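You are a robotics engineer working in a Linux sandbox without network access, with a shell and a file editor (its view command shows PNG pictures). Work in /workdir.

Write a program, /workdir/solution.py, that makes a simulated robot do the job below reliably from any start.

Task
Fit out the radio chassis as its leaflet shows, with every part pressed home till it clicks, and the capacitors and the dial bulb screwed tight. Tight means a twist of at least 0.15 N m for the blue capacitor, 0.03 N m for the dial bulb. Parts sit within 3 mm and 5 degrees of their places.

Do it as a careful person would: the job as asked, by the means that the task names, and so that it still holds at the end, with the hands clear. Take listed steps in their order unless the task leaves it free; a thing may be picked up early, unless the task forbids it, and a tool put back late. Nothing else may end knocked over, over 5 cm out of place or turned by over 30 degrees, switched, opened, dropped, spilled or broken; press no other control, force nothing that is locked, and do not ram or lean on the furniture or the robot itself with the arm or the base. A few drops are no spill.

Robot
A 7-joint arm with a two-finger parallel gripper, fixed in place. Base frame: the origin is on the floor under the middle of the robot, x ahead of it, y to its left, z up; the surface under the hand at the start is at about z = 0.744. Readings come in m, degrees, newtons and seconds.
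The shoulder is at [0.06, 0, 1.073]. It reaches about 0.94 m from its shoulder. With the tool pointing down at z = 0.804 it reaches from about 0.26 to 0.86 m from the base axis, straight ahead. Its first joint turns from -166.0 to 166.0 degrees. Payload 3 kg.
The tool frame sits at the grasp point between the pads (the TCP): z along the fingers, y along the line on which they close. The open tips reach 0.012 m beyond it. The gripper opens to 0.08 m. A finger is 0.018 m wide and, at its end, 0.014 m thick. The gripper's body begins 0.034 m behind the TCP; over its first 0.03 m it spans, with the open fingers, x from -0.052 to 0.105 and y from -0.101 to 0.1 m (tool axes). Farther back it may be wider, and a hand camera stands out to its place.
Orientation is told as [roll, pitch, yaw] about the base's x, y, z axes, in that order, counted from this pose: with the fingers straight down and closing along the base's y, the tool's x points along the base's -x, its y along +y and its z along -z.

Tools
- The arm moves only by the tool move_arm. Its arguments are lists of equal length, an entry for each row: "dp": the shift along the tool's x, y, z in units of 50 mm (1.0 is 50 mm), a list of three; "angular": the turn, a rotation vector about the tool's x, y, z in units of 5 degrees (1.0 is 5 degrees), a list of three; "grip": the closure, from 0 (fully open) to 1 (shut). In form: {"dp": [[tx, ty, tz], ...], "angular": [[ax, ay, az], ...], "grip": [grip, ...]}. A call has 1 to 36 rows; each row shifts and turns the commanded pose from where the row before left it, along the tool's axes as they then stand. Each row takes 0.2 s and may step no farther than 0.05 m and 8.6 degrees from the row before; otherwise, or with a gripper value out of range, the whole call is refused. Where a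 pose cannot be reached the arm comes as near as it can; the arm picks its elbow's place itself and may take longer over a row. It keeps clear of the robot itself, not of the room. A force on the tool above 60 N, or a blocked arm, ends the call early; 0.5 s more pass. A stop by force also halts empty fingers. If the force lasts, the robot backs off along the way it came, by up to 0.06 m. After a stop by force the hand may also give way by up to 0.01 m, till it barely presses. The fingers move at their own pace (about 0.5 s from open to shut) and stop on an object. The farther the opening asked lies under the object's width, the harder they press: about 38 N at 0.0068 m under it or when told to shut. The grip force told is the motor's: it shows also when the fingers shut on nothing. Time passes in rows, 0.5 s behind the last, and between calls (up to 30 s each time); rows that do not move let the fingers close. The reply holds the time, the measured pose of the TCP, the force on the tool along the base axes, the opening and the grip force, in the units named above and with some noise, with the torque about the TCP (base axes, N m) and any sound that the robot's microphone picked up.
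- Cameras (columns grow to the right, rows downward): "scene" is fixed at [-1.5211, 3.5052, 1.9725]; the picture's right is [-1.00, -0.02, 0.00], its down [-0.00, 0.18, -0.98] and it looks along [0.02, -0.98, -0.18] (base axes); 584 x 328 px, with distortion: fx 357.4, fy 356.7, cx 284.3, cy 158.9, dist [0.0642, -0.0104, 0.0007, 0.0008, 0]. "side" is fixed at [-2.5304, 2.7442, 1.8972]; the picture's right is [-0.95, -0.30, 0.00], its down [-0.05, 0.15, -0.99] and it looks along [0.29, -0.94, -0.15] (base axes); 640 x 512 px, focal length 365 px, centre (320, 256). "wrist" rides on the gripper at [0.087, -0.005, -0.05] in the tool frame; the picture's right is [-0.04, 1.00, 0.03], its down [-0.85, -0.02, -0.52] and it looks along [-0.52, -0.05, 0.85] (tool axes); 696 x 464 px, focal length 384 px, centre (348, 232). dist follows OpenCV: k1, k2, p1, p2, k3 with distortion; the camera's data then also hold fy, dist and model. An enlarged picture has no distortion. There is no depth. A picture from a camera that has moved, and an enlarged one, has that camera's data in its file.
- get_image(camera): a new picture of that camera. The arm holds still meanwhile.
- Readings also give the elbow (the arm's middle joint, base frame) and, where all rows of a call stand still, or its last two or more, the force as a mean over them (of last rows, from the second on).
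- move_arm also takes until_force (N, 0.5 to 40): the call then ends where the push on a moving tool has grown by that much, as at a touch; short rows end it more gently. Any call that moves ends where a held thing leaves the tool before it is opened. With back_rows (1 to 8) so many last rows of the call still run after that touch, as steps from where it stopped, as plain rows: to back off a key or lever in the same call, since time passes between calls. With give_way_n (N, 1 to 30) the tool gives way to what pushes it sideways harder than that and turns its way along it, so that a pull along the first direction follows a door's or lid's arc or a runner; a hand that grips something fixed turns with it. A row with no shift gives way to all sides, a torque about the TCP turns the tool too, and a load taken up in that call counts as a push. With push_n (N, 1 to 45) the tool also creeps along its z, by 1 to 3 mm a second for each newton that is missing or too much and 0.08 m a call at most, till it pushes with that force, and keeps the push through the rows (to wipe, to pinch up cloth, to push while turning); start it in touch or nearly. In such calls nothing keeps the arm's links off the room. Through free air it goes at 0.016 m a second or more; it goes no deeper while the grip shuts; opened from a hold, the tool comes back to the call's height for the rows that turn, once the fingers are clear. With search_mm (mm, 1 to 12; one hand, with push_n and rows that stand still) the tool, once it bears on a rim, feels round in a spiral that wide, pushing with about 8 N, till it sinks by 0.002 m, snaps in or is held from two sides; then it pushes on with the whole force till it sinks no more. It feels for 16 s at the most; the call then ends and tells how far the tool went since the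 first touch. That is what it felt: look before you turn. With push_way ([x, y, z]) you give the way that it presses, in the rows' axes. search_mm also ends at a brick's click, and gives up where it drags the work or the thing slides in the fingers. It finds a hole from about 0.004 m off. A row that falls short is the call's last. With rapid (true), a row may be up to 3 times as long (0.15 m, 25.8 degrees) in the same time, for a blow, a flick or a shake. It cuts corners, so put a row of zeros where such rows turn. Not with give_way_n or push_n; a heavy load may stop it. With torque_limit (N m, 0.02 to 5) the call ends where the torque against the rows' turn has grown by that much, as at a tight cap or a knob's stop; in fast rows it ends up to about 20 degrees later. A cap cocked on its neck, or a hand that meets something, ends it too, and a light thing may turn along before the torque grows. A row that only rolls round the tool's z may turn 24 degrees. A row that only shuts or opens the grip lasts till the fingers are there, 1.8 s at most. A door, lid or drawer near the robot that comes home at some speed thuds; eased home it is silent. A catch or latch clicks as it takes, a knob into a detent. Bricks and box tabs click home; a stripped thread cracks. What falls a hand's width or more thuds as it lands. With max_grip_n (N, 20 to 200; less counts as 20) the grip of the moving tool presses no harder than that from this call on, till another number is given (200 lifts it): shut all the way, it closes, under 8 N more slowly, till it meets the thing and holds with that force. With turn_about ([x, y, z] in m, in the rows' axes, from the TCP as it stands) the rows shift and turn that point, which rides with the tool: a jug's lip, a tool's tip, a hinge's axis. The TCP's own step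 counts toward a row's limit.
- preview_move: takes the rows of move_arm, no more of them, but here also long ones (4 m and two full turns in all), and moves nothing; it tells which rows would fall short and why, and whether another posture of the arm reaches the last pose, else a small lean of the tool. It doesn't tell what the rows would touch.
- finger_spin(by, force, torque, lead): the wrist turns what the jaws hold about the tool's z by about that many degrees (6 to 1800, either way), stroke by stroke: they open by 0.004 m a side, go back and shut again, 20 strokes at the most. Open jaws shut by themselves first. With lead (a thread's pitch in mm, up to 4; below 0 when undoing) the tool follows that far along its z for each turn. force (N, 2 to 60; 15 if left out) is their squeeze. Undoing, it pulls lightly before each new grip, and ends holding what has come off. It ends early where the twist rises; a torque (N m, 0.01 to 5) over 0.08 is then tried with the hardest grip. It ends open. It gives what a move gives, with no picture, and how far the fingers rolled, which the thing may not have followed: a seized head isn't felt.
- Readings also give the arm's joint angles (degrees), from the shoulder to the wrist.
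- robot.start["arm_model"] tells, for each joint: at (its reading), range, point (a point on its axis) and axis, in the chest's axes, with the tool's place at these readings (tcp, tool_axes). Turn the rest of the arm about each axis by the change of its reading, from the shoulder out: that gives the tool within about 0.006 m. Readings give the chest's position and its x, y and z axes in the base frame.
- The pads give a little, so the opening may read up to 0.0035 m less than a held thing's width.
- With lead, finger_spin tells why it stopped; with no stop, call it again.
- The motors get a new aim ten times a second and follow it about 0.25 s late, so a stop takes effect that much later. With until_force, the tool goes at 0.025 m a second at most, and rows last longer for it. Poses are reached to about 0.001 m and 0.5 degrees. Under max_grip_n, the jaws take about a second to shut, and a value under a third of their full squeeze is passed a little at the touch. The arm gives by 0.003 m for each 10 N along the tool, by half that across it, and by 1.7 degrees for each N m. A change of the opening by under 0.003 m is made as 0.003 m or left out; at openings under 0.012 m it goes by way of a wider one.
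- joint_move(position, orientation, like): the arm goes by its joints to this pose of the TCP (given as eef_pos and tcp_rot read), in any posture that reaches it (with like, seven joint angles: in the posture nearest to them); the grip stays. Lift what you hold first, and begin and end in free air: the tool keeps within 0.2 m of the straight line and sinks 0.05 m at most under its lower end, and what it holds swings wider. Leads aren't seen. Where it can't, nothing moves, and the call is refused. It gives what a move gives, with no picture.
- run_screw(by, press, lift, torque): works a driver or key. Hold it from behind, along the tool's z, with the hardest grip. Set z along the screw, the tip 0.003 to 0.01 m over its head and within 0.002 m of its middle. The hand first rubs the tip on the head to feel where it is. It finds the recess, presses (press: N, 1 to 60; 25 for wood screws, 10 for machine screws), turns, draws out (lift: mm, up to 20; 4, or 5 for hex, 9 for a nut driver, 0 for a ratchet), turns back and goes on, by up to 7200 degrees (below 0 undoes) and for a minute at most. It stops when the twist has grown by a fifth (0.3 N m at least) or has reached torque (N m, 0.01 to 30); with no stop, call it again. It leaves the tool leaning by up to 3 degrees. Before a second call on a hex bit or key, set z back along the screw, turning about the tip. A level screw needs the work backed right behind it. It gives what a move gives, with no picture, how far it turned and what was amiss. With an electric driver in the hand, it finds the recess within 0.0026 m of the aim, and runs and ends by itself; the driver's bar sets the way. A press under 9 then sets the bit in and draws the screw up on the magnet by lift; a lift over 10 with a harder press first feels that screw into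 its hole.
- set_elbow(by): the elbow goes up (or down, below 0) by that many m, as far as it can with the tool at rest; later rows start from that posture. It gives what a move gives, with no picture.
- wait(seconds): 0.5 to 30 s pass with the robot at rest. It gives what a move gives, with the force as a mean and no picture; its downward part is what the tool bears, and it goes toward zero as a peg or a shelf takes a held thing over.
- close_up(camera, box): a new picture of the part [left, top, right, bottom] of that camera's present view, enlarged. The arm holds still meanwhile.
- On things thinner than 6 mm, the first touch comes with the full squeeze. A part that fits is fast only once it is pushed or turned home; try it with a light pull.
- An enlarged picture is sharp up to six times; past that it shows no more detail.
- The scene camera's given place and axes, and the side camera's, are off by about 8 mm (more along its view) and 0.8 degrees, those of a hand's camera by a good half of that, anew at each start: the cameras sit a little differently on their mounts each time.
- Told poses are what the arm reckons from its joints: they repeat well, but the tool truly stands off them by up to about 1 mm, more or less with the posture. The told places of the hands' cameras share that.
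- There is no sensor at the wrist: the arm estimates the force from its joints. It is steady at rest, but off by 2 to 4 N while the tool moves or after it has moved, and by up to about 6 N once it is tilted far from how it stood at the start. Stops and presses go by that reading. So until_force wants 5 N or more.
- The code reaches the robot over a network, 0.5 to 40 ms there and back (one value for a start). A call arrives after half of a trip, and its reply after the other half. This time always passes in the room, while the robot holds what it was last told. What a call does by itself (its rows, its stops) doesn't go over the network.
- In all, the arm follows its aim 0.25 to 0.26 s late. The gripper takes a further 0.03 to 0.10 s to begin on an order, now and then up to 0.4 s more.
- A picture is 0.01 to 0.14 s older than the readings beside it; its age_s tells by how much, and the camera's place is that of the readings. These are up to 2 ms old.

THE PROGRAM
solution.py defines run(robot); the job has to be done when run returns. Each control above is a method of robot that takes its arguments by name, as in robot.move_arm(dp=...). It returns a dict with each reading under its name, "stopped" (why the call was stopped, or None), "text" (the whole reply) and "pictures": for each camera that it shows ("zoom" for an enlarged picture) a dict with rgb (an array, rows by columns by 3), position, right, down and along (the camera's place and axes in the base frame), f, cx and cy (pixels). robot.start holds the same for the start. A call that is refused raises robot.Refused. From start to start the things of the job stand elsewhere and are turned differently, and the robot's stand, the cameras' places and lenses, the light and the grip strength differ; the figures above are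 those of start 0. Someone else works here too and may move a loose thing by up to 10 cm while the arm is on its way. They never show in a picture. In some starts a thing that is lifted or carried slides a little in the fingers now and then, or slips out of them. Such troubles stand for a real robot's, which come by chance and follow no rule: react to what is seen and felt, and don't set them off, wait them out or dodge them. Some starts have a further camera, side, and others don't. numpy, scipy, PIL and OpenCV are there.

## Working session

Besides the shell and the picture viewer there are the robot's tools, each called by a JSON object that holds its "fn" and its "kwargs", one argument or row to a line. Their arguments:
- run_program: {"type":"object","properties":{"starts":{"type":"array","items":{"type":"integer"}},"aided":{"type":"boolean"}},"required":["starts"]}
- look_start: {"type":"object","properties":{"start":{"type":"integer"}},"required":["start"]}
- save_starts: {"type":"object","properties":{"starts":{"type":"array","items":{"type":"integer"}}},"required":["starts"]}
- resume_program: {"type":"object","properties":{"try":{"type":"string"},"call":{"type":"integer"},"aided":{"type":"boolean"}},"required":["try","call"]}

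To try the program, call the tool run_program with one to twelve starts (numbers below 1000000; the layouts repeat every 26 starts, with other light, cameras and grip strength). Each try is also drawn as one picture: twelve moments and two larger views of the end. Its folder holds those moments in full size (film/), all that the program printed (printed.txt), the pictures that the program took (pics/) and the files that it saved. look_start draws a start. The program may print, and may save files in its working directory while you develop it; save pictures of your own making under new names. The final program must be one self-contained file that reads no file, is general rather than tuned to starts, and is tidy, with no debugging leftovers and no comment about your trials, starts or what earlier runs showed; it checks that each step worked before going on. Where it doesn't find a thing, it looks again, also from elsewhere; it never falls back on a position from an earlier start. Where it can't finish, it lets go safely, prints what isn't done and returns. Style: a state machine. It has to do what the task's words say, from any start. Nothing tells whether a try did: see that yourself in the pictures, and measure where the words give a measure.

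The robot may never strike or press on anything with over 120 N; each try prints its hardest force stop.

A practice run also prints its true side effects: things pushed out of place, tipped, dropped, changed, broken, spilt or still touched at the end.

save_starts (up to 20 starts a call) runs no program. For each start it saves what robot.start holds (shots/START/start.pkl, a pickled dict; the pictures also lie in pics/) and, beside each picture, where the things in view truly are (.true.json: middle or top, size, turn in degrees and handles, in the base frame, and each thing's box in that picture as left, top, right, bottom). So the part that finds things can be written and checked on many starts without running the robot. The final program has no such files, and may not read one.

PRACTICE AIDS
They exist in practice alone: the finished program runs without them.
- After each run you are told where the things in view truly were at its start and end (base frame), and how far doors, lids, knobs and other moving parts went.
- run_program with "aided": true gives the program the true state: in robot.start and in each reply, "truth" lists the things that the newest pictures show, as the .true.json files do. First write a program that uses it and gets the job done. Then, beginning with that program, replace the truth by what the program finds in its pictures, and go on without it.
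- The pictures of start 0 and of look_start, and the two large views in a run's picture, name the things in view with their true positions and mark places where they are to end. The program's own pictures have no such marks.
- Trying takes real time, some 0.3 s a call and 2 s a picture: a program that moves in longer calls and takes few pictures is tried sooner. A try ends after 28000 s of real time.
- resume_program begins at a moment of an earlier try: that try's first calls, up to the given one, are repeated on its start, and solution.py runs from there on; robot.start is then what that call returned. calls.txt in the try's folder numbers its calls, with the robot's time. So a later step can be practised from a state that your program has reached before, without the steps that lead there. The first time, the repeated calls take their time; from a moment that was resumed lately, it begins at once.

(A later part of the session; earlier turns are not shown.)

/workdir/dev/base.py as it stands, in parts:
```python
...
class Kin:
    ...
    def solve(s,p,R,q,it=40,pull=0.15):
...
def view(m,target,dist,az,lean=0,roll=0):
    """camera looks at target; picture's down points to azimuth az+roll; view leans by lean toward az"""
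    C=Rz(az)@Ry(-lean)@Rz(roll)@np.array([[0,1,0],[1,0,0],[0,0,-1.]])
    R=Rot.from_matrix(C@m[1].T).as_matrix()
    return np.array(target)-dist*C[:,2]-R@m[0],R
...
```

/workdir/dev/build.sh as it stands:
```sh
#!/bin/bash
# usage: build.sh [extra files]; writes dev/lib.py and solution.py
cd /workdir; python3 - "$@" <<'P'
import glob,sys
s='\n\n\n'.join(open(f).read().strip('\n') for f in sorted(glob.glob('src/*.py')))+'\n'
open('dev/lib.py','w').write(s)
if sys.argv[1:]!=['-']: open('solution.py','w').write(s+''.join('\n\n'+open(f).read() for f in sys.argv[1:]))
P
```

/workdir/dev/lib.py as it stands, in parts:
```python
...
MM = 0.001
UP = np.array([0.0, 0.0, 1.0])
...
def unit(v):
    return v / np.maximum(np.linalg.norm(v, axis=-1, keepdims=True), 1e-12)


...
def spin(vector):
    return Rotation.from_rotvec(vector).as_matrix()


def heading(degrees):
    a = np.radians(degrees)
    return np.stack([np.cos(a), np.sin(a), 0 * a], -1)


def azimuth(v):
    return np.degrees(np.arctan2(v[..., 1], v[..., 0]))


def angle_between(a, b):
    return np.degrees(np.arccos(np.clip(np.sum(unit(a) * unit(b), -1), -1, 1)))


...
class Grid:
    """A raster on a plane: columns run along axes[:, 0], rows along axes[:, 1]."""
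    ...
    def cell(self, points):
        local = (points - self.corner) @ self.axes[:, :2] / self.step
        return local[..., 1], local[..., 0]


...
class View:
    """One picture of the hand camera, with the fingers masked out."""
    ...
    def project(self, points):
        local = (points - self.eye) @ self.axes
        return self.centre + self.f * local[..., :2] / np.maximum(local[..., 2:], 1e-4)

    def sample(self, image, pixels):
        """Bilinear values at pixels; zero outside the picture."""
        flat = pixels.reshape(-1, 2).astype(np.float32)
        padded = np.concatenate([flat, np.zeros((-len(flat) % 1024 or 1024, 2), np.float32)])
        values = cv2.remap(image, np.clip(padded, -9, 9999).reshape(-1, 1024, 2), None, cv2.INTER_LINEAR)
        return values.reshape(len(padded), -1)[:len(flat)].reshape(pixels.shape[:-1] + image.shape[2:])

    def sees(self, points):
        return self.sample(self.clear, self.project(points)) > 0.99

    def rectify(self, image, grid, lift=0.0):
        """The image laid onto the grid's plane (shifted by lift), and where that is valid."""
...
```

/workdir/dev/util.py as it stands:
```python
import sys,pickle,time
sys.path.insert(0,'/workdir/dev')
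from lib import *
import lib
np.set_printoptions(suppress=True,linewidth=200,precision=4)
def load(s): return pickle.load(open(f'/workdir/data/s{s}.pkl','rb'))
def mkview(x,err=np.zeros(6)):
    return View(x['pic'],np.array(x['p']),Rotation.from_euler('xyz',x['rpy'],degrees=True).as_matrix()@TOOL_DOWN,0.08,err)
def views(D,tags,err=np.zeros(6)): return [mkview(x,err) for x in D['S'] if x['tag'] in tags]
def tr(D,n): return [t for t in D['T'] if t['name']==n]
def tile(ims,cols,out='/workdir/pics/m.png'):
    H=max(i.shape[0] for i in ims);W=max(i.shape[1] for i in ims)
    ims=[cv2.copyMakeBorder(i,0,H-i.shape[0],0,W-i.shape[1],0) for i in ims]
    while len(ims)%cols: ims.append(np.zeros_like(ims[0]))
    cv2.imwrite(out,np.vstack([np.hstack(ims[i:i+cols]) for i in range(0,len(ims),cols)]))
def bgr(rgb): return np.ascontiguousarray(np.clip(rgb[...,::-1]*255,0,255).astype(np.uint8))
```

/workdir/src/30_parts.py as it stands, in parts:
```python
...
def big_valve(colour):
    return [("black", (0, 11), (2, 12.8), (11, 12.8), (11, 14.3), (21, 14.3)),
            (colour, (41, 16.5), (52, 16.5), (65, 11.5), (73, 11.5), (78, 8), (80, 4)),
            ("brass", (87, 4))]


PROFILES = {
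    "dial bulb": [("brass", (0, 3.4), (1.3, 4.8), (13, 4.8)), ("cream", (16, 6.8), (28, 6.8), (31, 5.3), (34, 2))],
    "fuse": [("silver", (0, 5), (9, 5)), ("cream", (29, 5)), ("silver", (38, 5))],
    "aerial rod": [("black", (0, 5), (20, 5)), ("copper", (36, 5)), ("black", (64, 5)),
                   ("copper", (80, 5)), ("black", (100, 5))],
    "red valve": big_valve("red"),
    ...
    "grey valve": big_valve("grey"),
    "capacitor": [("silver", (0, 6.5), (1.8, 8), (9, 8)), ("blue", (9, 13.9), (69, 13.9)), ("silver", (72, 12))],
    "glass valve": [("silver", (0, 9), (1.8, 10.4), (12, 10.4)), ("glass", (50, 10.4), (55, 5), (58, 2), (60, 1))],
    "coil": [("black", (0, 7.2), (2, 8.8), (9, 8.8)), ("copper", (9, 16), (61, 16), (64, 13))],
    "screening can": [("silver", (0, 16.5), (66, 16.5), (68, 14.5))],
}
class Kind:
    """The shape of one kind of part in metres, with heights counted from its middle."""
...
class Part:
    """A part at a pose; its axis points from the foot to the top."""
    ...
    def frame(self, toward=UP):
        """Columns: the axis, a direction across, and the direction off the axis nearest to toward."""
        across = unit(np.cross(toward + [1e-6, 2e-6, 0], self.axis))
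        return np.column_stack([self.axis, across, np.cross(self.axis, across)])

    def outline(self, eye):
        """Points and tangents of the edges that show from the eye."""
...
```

View /workdir/pics/m.png

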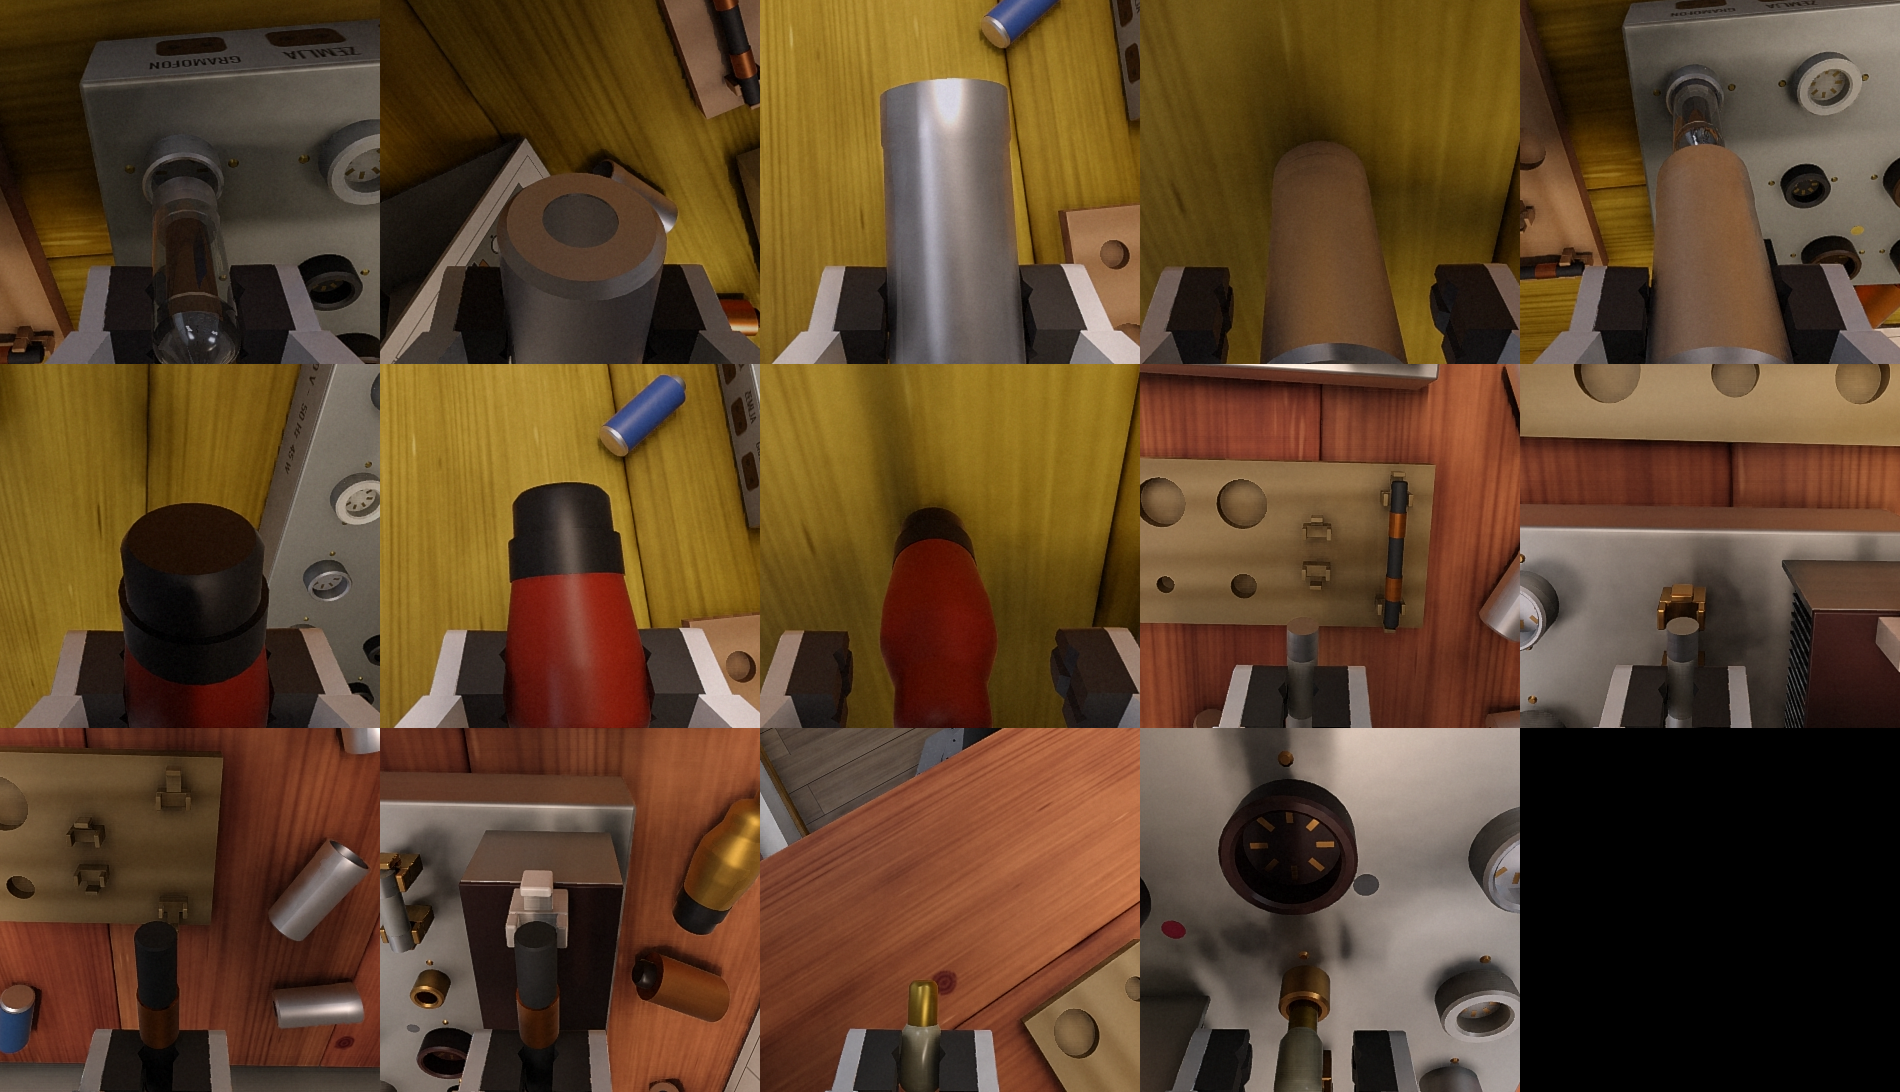

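```bash
cd /workdir && cat >> src/30_parts.py <<'P'


def edges_near(view, part, reach, moves, hidden):
    """Edges across the part's outline in one view.

    For each visible outline point: offsets (m) and strengths of the edges, how far the point goes across the
    outline under each of the small moves (shift and turn), its weight, and the size of a pixel there.
    """
    points, tangents = part.outline(view.eye)
    keep = view.sees(points) & ~hidden(points, view.eye)
    points, tangents = points[keep], tangents[keep]
    pixels = view.project(points)
    size = ((points - view.eye) @ view.axes[:, 2] / view.f)[:, None]
    along = (view.project(points + 1e-5 * tangents) - pixels) * size / 1e-5
    across = unit(along)[:, ::-1] * [1, -1]
    shifted = points + 1e-5 * (moves[:, None, :3] + np.cross(moves[:, None, 3:], points - part.centre))
    slopes = ((view.project(shifted) - pixels) * across * size).sum(2).T / 1e-5

    offsets = np.linspace(-reach, reach, 25)
    span = np.maximum(0.9, reach / 12 / size)
    line = pixels[:, None] + offsets[:, None] * (across / size)[:, None]
    tone = np.array([[view.sample(view.tone, line + (span * (a * across + 1.5 * b * unit(along)))[:, None])
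                      for b in (-1, 0, 1)] for a in (-1, 1)])
    step = np.linalg.norm((tone[1] - tone[0]).mean(0), axis=2)
    skew = np.linalg.norm((tone[:, 2] - tone[:, 0]).mean(0), axis=2) / 1.5
    before, here, after = step[:, :-2], step[:, 1:-1], step[:, 2:]
    contrast = np.maximum(here - skew[:, 1:-1], 0) * ((here > before) & (here >= after))
    fraction = np.clip((before - after) / np.minimum(2 * (before - 2 * here + after), -1e-9), -0.5, 0.5)
    strength = contrast ** 2 / (contrast ** 2 + 0.07 ** 2) * (view.sample(view.clear, line[:, 1:-1]) > 0.99)
    return offsets[1:-1] + fraction * reach / 12, strength, slopes, np.linalg.norm(along, axis=1), size[:, 0]


def nothing_hidden(points, eye):
    return np.zeros(len(points), bool)


def fit_part(views, part, moves, reaches, hidden=nothing_hidden):
    """The part, shifted and turned by about the given moves, so that its outline lies on the views' edges."""
    x, fitted = np.zeros(len(moves)), part
    for reach in reaches:
        offsets, strength, slopes, weight, size = map(
            np.concatenate, zip(*(edges_near(v, fitted, reach, moves, hidden) for v in views)))
        offsets += (slopes @ x)[:, None]
        finest = np.hypot(0.7 * size, 0.25 * MM)
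        for width in np.geomspace(reach / 1.5, reach / 12, 12):
            blur = np.maximum(width, finest)
            match = strength * np.exp(-0.5 * ((offsets - (slopes @ x)[:, None]) / blur[:, None]) ** 2)
            total = (match ** 2).sum(1) + 1e-12
            weighted = slopes.T * (weight * total / (total + 0.2) / np.hypot(blur / 2, 2 * finest) ** 2)
            x = np.linalg.solve(weighted @ slopes + np.eye(len(x)), weighted @ ((match ** 2 * offsets).sum(1) / total))
        shift, twist = np.split(x @ moves, 2)
        score = weight @ match.max(1) / (weight.sum() + 5)
        fitted = Part(part.kind, part.centre + shift, spin(twist) @ part.axis, score)
    return fitted
P
dev/build.sh -; cat > dev/t10.py <<'P'
from util import *
c,e=pickle.load(open('data/cal0.pkl','rb'))
S=pickle.load(open('data/parts0.pkl','rb')); ims=[]
print([x[0] for x in S])
P={'red':('red valve',[0.452, 0.067, 0.7595],278),'glass':('glass valve',[0.467, 0.314, 0.754],96),'coil':('coil',[0.332, 0.068, 0.7595],83),'cap':('capacitor',[0.468, -0.083, 0.7575],221),'bulb':('dial bulb',[0.439, -0.382, 0.751],332),'fuse':('fuse',[0.664, -0.266, 0.772],95),'rod':('aerial rod',[0.715, -0.262, 0.772],95)}
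moves=np.diag([.003]*3+[.05]*3)
for n,(k,p,az) in P.items():
    V=[View(x[2],np.array([0,0,5.]),np.eye(3),0.08,e) for x in S if x[0]==n]
    for v in V: v.clear[:]=1
    part=fit_part(V,Part(Kind(k,c.scale),np.array(p),heading(az)),moves,(0.003,0.001))
    print(n,len(V),part.centre,((part.centre[2]-c.origin[2])/c.scale*1000).round(1),azimuth(part.axis).round(1),angle_between(part.axis,UP).round(1),part.score.round(2))
    v=V[0]; F=part.frame(v.eye-part.centre); kk=2 if n in('bulb','fuse') else 1
    g=Grid(part.centre,F,(-.055*c.scale/kk,.055*c.scale/kk),(-.02*c.scale/kk,.02*c.scale/kk),0.000125*c.scale/kk); im=bgr(v.rectify(v.rgb,g)[0]*1.4)
    pts,_=part.outline(v.eye); d=pts-v.eye; pts=v.eye+d*((part.centre-v.eye)@F[:,2]/(d@F[:,2]))[:,None]
    for r,cc in zip(*g.cell(pts)): cv2.circle(im,(round(cc),round(r)),1,(0,255,0),-1)
    ims.append(im)
tile(ims,2)
P
python3 dev/t10.py
```

```text
['red', 'red', 'red', 'glass', 'glass', 'glass', 'coil', 'cap', 'cap', 'cap', 'bulb', 'bulb', 'bulb', 'can', 'can', 'fuse', 'fuse', 'fuse', 'rod', 'rod', 'rod']
red 3 [0.4523 0.0668 0.7592] 15.7 -79.5 88.5 0.65
glass 3 [0.4678 0.3143 0.7541] 10.3 95.9 91.2 0.74
coil 1 [0.333  0.0682 0.759 ] 15.5 82.9 90.1 0.81
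cap 3 [ 0.4681 -0.0836  0.7582] 14.7 -139.1 89.7 0.75
bulb 3 [ 0.4401 -0.3824  0.7512] 7.2 -28.4 89.6 0.82
fuse 3 [ 0.665  -0.2663  0.7719] 29.2 94.8 90.0 0.76
rod 3 [ 0.7155 -0.262   0.7719] 29.3 94.7 90.0 0.69
```

View /workdir/pics/m.png

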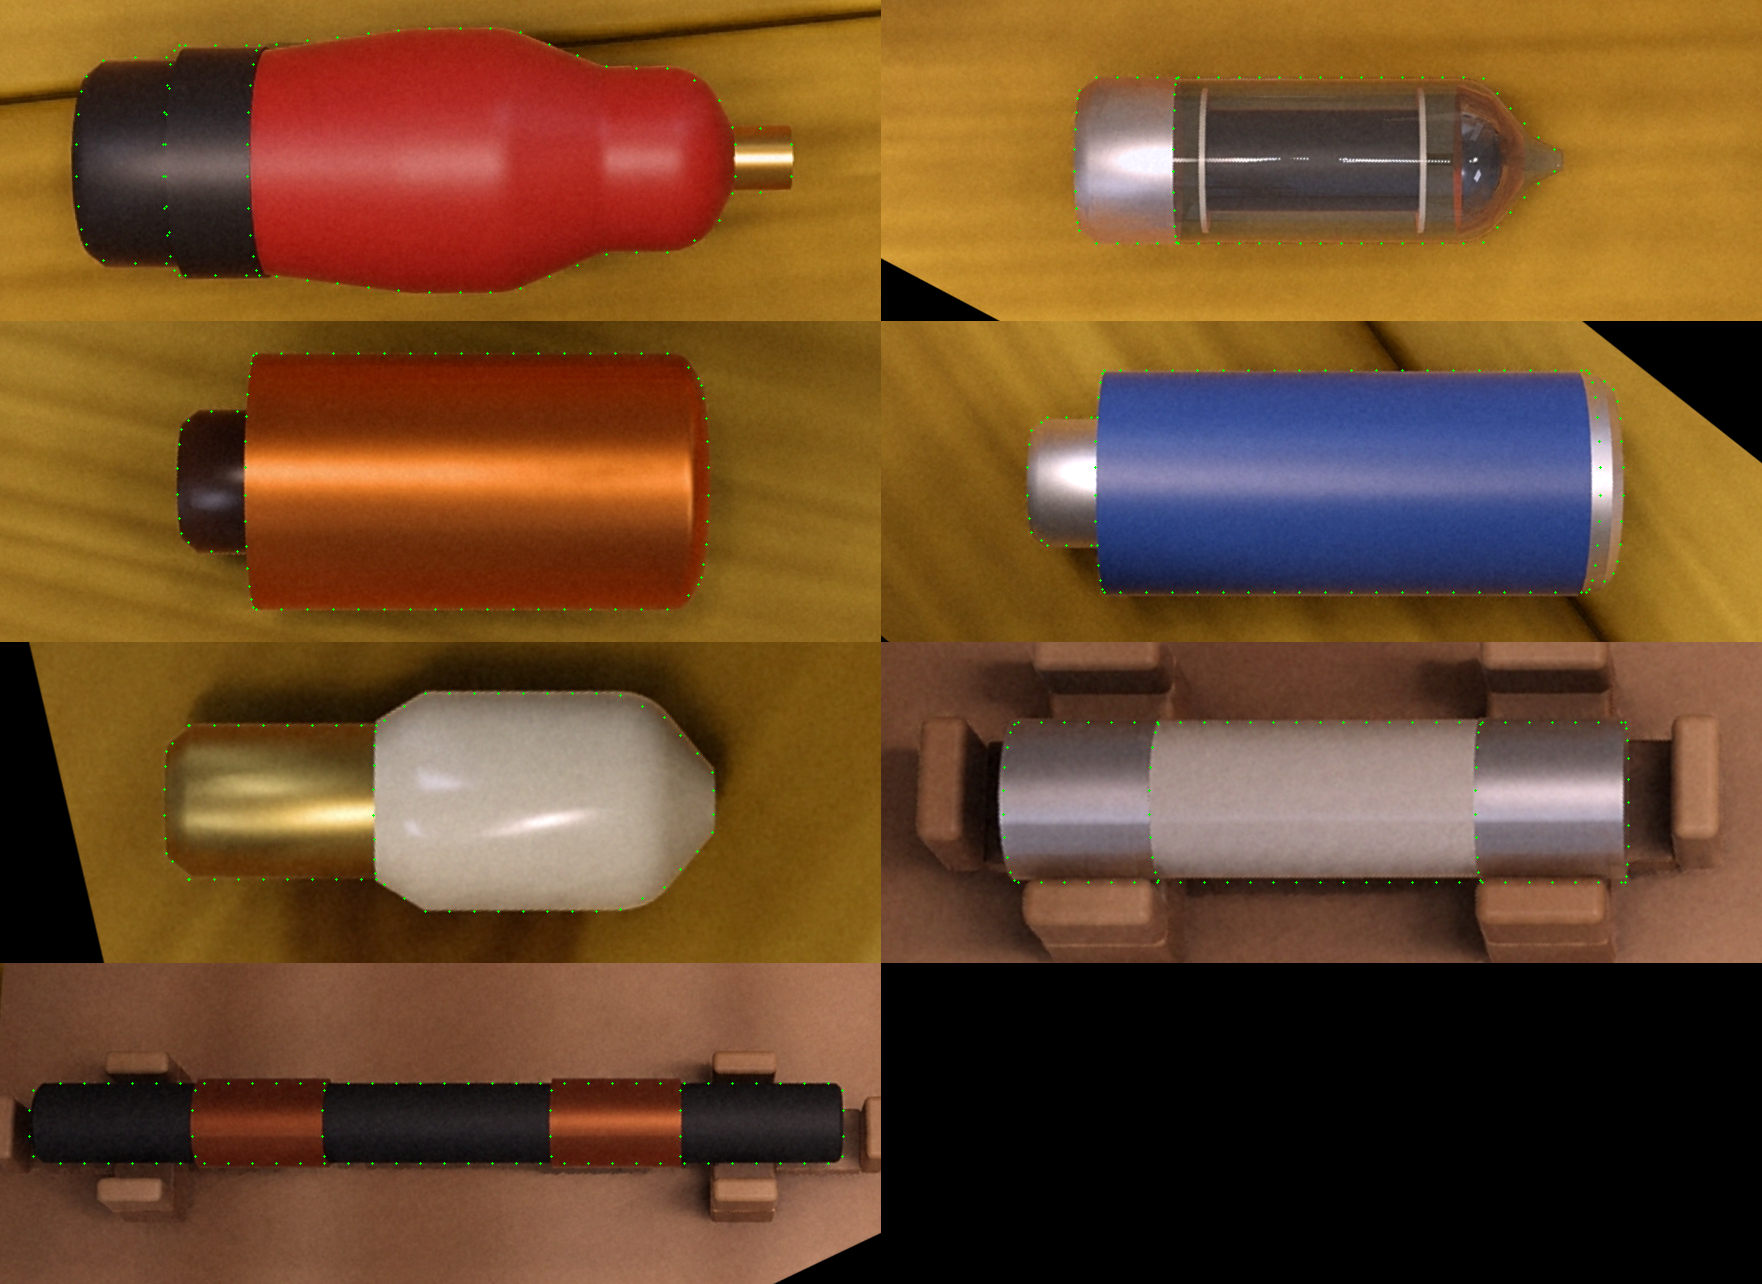

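```bash
cd /workdir && python3 - <<'P'
import re
s=open('src/30_parts.py').read()
s=s.replace('(2, 12.8), (11, 12.8), (11, 14.3), (21, 14.3))','(2, 12.8), (11, 12.8), (12, 14.3), (21.5, 14.3))')
s=s.replace('(colour, (41, 16.5), (52, 16.5), (65, 11.5), (73, 11.5), (78, 8), (80, 4))','(colour, (41, 16.5), (52, 16.5), (64, 11.5), (74, 11.5), (78.3, 8), (80, 4))')
s=s.replace('''("blue", (9, 13.9), (69, 13.9)), ("silver", (72, 12))],''','''("blue", (9, 13.9), (68, 13.9)),
                  ("silver", (70.5, 13.6), (72, 12))],''')
s=s.replace('''[("silver", (0, 16.5), (66, 16.5), (68, 14.5))],''','''[("tin", (0, 16.5), (12, 16.5), (14, 16), (65, 16), (68, 13), (68, 6.3)), ("hole", (68, 0.1))],''')
open('src/30_parts.py','w').write(s)
P
dev/build.sh -; cat >> dev/util.py <<'P'
NAMES={'dial bulb':'dial bulb','white fuse':'fuse','black aerial rod':'aerial rod','red valve':'red valve','gold valve':'gold valve','grey valve':'grey valve','blue capacitor':'capacitor','small glass valve':'glass valve','copper coil':'coil','screening can':'screening can'}
def crop(v,part,size=150,label='',gain=1.2):
    u=v.project(part.centre); r=(part.kind.length*0.6+0.006)*v.f/((part.centre-v.eye)@v.axes[:,2]); k=size/2/r
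    M=np.float32([[k,0,size/2-k*u[0]],[0,k,size/2-k*u[1]]]); im=cv2.warpAffine(bgr(v.rgb*gain),M,(size,size))
    for p in v.project(part.outline(v.eye)[0]):
        x,y=np.round(M@[*p,1]).astype(int)
        if 0<=x<size and 0<=y<size: im[y,x]=(0,255,0)
    cv2.putText(im,label,(2,11),0,0.38,(255,255,255),1); return im
def pmap(f,xs):
    import multiprocessing as mp
    cv2.setNumThreads(1)
    with mp.get_context('fork').Pool(2) as p: return p.map(f,xs,1)
P
cat > dev/t11.py <<'P'
from util import *
cal=pickle.load(open('data/cal.pkl','rb'))
def one(s):
    D=load(s); c,e=cal[s]; V=views(D,['grid','cal'],e); K={n:Kind(n,c.scale) for n in PROFILES}; out=[]
    for t in D['T']:
        if t['name'] not in NAMES: continue
        k=K[NAMES[t['name']]]; p=np.array(t['centre'])
        W=sorted([v for v in V if v.sees(p+0.04*heading(np.arange(0,360,90.))).all()],key=lambda v:-unit(v.eye-p)[2])[:4]
        if len(W)<2: print(s,t['name'],'unseen'); continue
        if k.name in('fuse','aerial rod'): A=[heading(t['yaw'])]
        elif t['tilt']<20: A=[UP]
        elif t['tilt']>160: A=[-UP]
        elif k.name in('red valve','gold valve','grey valve'): A=[unit(heading(a)+0.07*UP) for a in range(0,360,8)]
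        else: A=[heading(t['yaw']),-heading(t['yaw'])]
        moves=np.diag([.003,.003,.002,.02,.02,.1])
        F=sorted([fit_part(W,Part(k,p,a),moves,(0.005,0.002)) for a in A],key=lambda f:-f.score); f=F[0]
        other=max([g.score for g in F if g.axis@f.axis<0],default=0)
        out.append((s,k.name,f.centre,f.axis,f.score,other,p,t['tilt'],t['yaw']))
    return out
R=sum(pmap(one,range(18)),[]); pickle.dump(R,open('data/true_parts.pkl','wb'))
for n in PROFILES:
  for up in (0,1):
    r=[x for x in R if x[1]==n and (abs(x[3][2])>0.7)==up]
    if not r: continue
    d=np.array([x[2]-x[6] for x in r])*1000; sc=np.array([x[4] for x in r]); o=np.array([x[5] for x in r])
    print(f'{n:14s}',up,len(r),'xy',np.percentile(np.hypot(d[:,0],d[:,1]),[50,90,100]).round(1),'z',np.percentile(d[:,2],[0,50,100]).round(1),'score',np.percentile(sc,[0,10,50]).round(2),'margin',np.percentile(sc-o,[0,10,50]).round(2),'tilts',sorted({x[7] for x in r}) if n not in('fuse','aerial rod') else '')
P
time python3 dev/t11.py
```

```text
0 screening can unseen
5 blue capacitor unseen
13 copper coil unseen
13 dial bulb unseen
2 screening can unseen
4 screening can unseen
14 gold valve unseen
14 screening can unseen
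14 blue capacitor unseen
14 blue capacitor unseen
dial bulb      0 16 xy [0.8 1.3 1.5] z [-0.6  0.3  1.5] score [0.59 0.71 0.79] margin [0.25 0.3  0.38] tilts [90]
dial bulb      1 1 xy [0.4 0.4 0.4] z [0.8 0.8 0.8] score [0.76 0.76 0.76] margin [0.76 0.76 0.76] tilts [0]
fuse           0 18 xy [0.7 1.4 1.7] z [-1.6 -0.3  0.8] score [0.57 0.59 0.65] margin [0.57 0.59 0.65] tilts 
aerial rod     0 18 xy [0.9 1.8 1.9] z [-1.3 -0.3  1.2] score [0.51 0.66 0.77] margin [0.51 0.66 0.77] tilts 
red valve      0 17 xy [0.7 1.2 1.3] z [-2.9 -0.9  0.4] score [0.55 0.6  0.68] margin [0.21 0.25 0.33] tilts [86]
red valve      1 1 xy [0.4 0.4 0.4] z [-1.2 -1.2 -1.2] score [0.73 0.73 0.73] margin [0.73 0.73 0.73] tilts [0]
gold valve     0 16 xy [0.8 1.5 1.7] z [-2.4 -0.7  0.7] score [0.56 0.64 0.72] margin [0.24 0.28 0.33] tilts [86]
gold valve     1 1 xy [1.1 1.1 1.1] z [-0.4 -0.4 -0.4] score [0.66 0.66 0.66] margin [0.66 0.66 0.66] tilts [0]
grey valve     0 15 xy [0.9 1.5 1.5] z [-1.9 -0.6  0.8] score [0.62 0.64 0.76] margin [0.25 0.28 0.37] tilts [86]
grey valve     1 3 xy [1.2 1.6 1.6] z [-0.7 -0.7 -0.1] score [0.67 0.67 0.67] margin [0.67 0.67 0.67] tilts [0]
capacitor      0 33 xy [0.6 1.5 5.1] z [-2.1 -1.   0.6] score [0.13 0.53 0.73] margin [0.01 0.03 0.15] tilts [90]
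glass valve    0 49 xy [1.4 2.5 3.2] z [-2.4 -0.6  1. ] score [0.13 0.17 0.54] margin [0.   0.03 0.16] tilts [90]
glass valve    1 5 xy [0.7 1.2 1.4] z [-3.7 -1.3 -0.5] score [0.51 0.56 0.65] margin [0.51 0.56 0.65] tilts [0]
coil           0 30 xy [1.  1.6 3.6] z [-2.3 -0.5  0.5] score [0.1  0.58 0.72] margin [0.01 0.1  0.22] tilts [90]
coil           1 5 xy [0.9 1.4 1.5] z [-0.9 -0.1  0.4] score [0.68 0.69 0.74] margin [0.68 0.69 0.74] tilts [0]
screening can  0 49 xy [0.8 1.7 3.7] z [-1.8 -0.3  0.7] score [0.06 0.63 0.74] margin [0.   0.01 0.04] tilts [90]
screening can  1 1 xy [1. 1. 1.] z [-0.8 -0.8 -0.8] score [0.67 0.67 0.67] margin [0.67 0.67 0.67] tilts [0]
real	0m13.992s
user	0m25.376s
sys	0m0.666s
```

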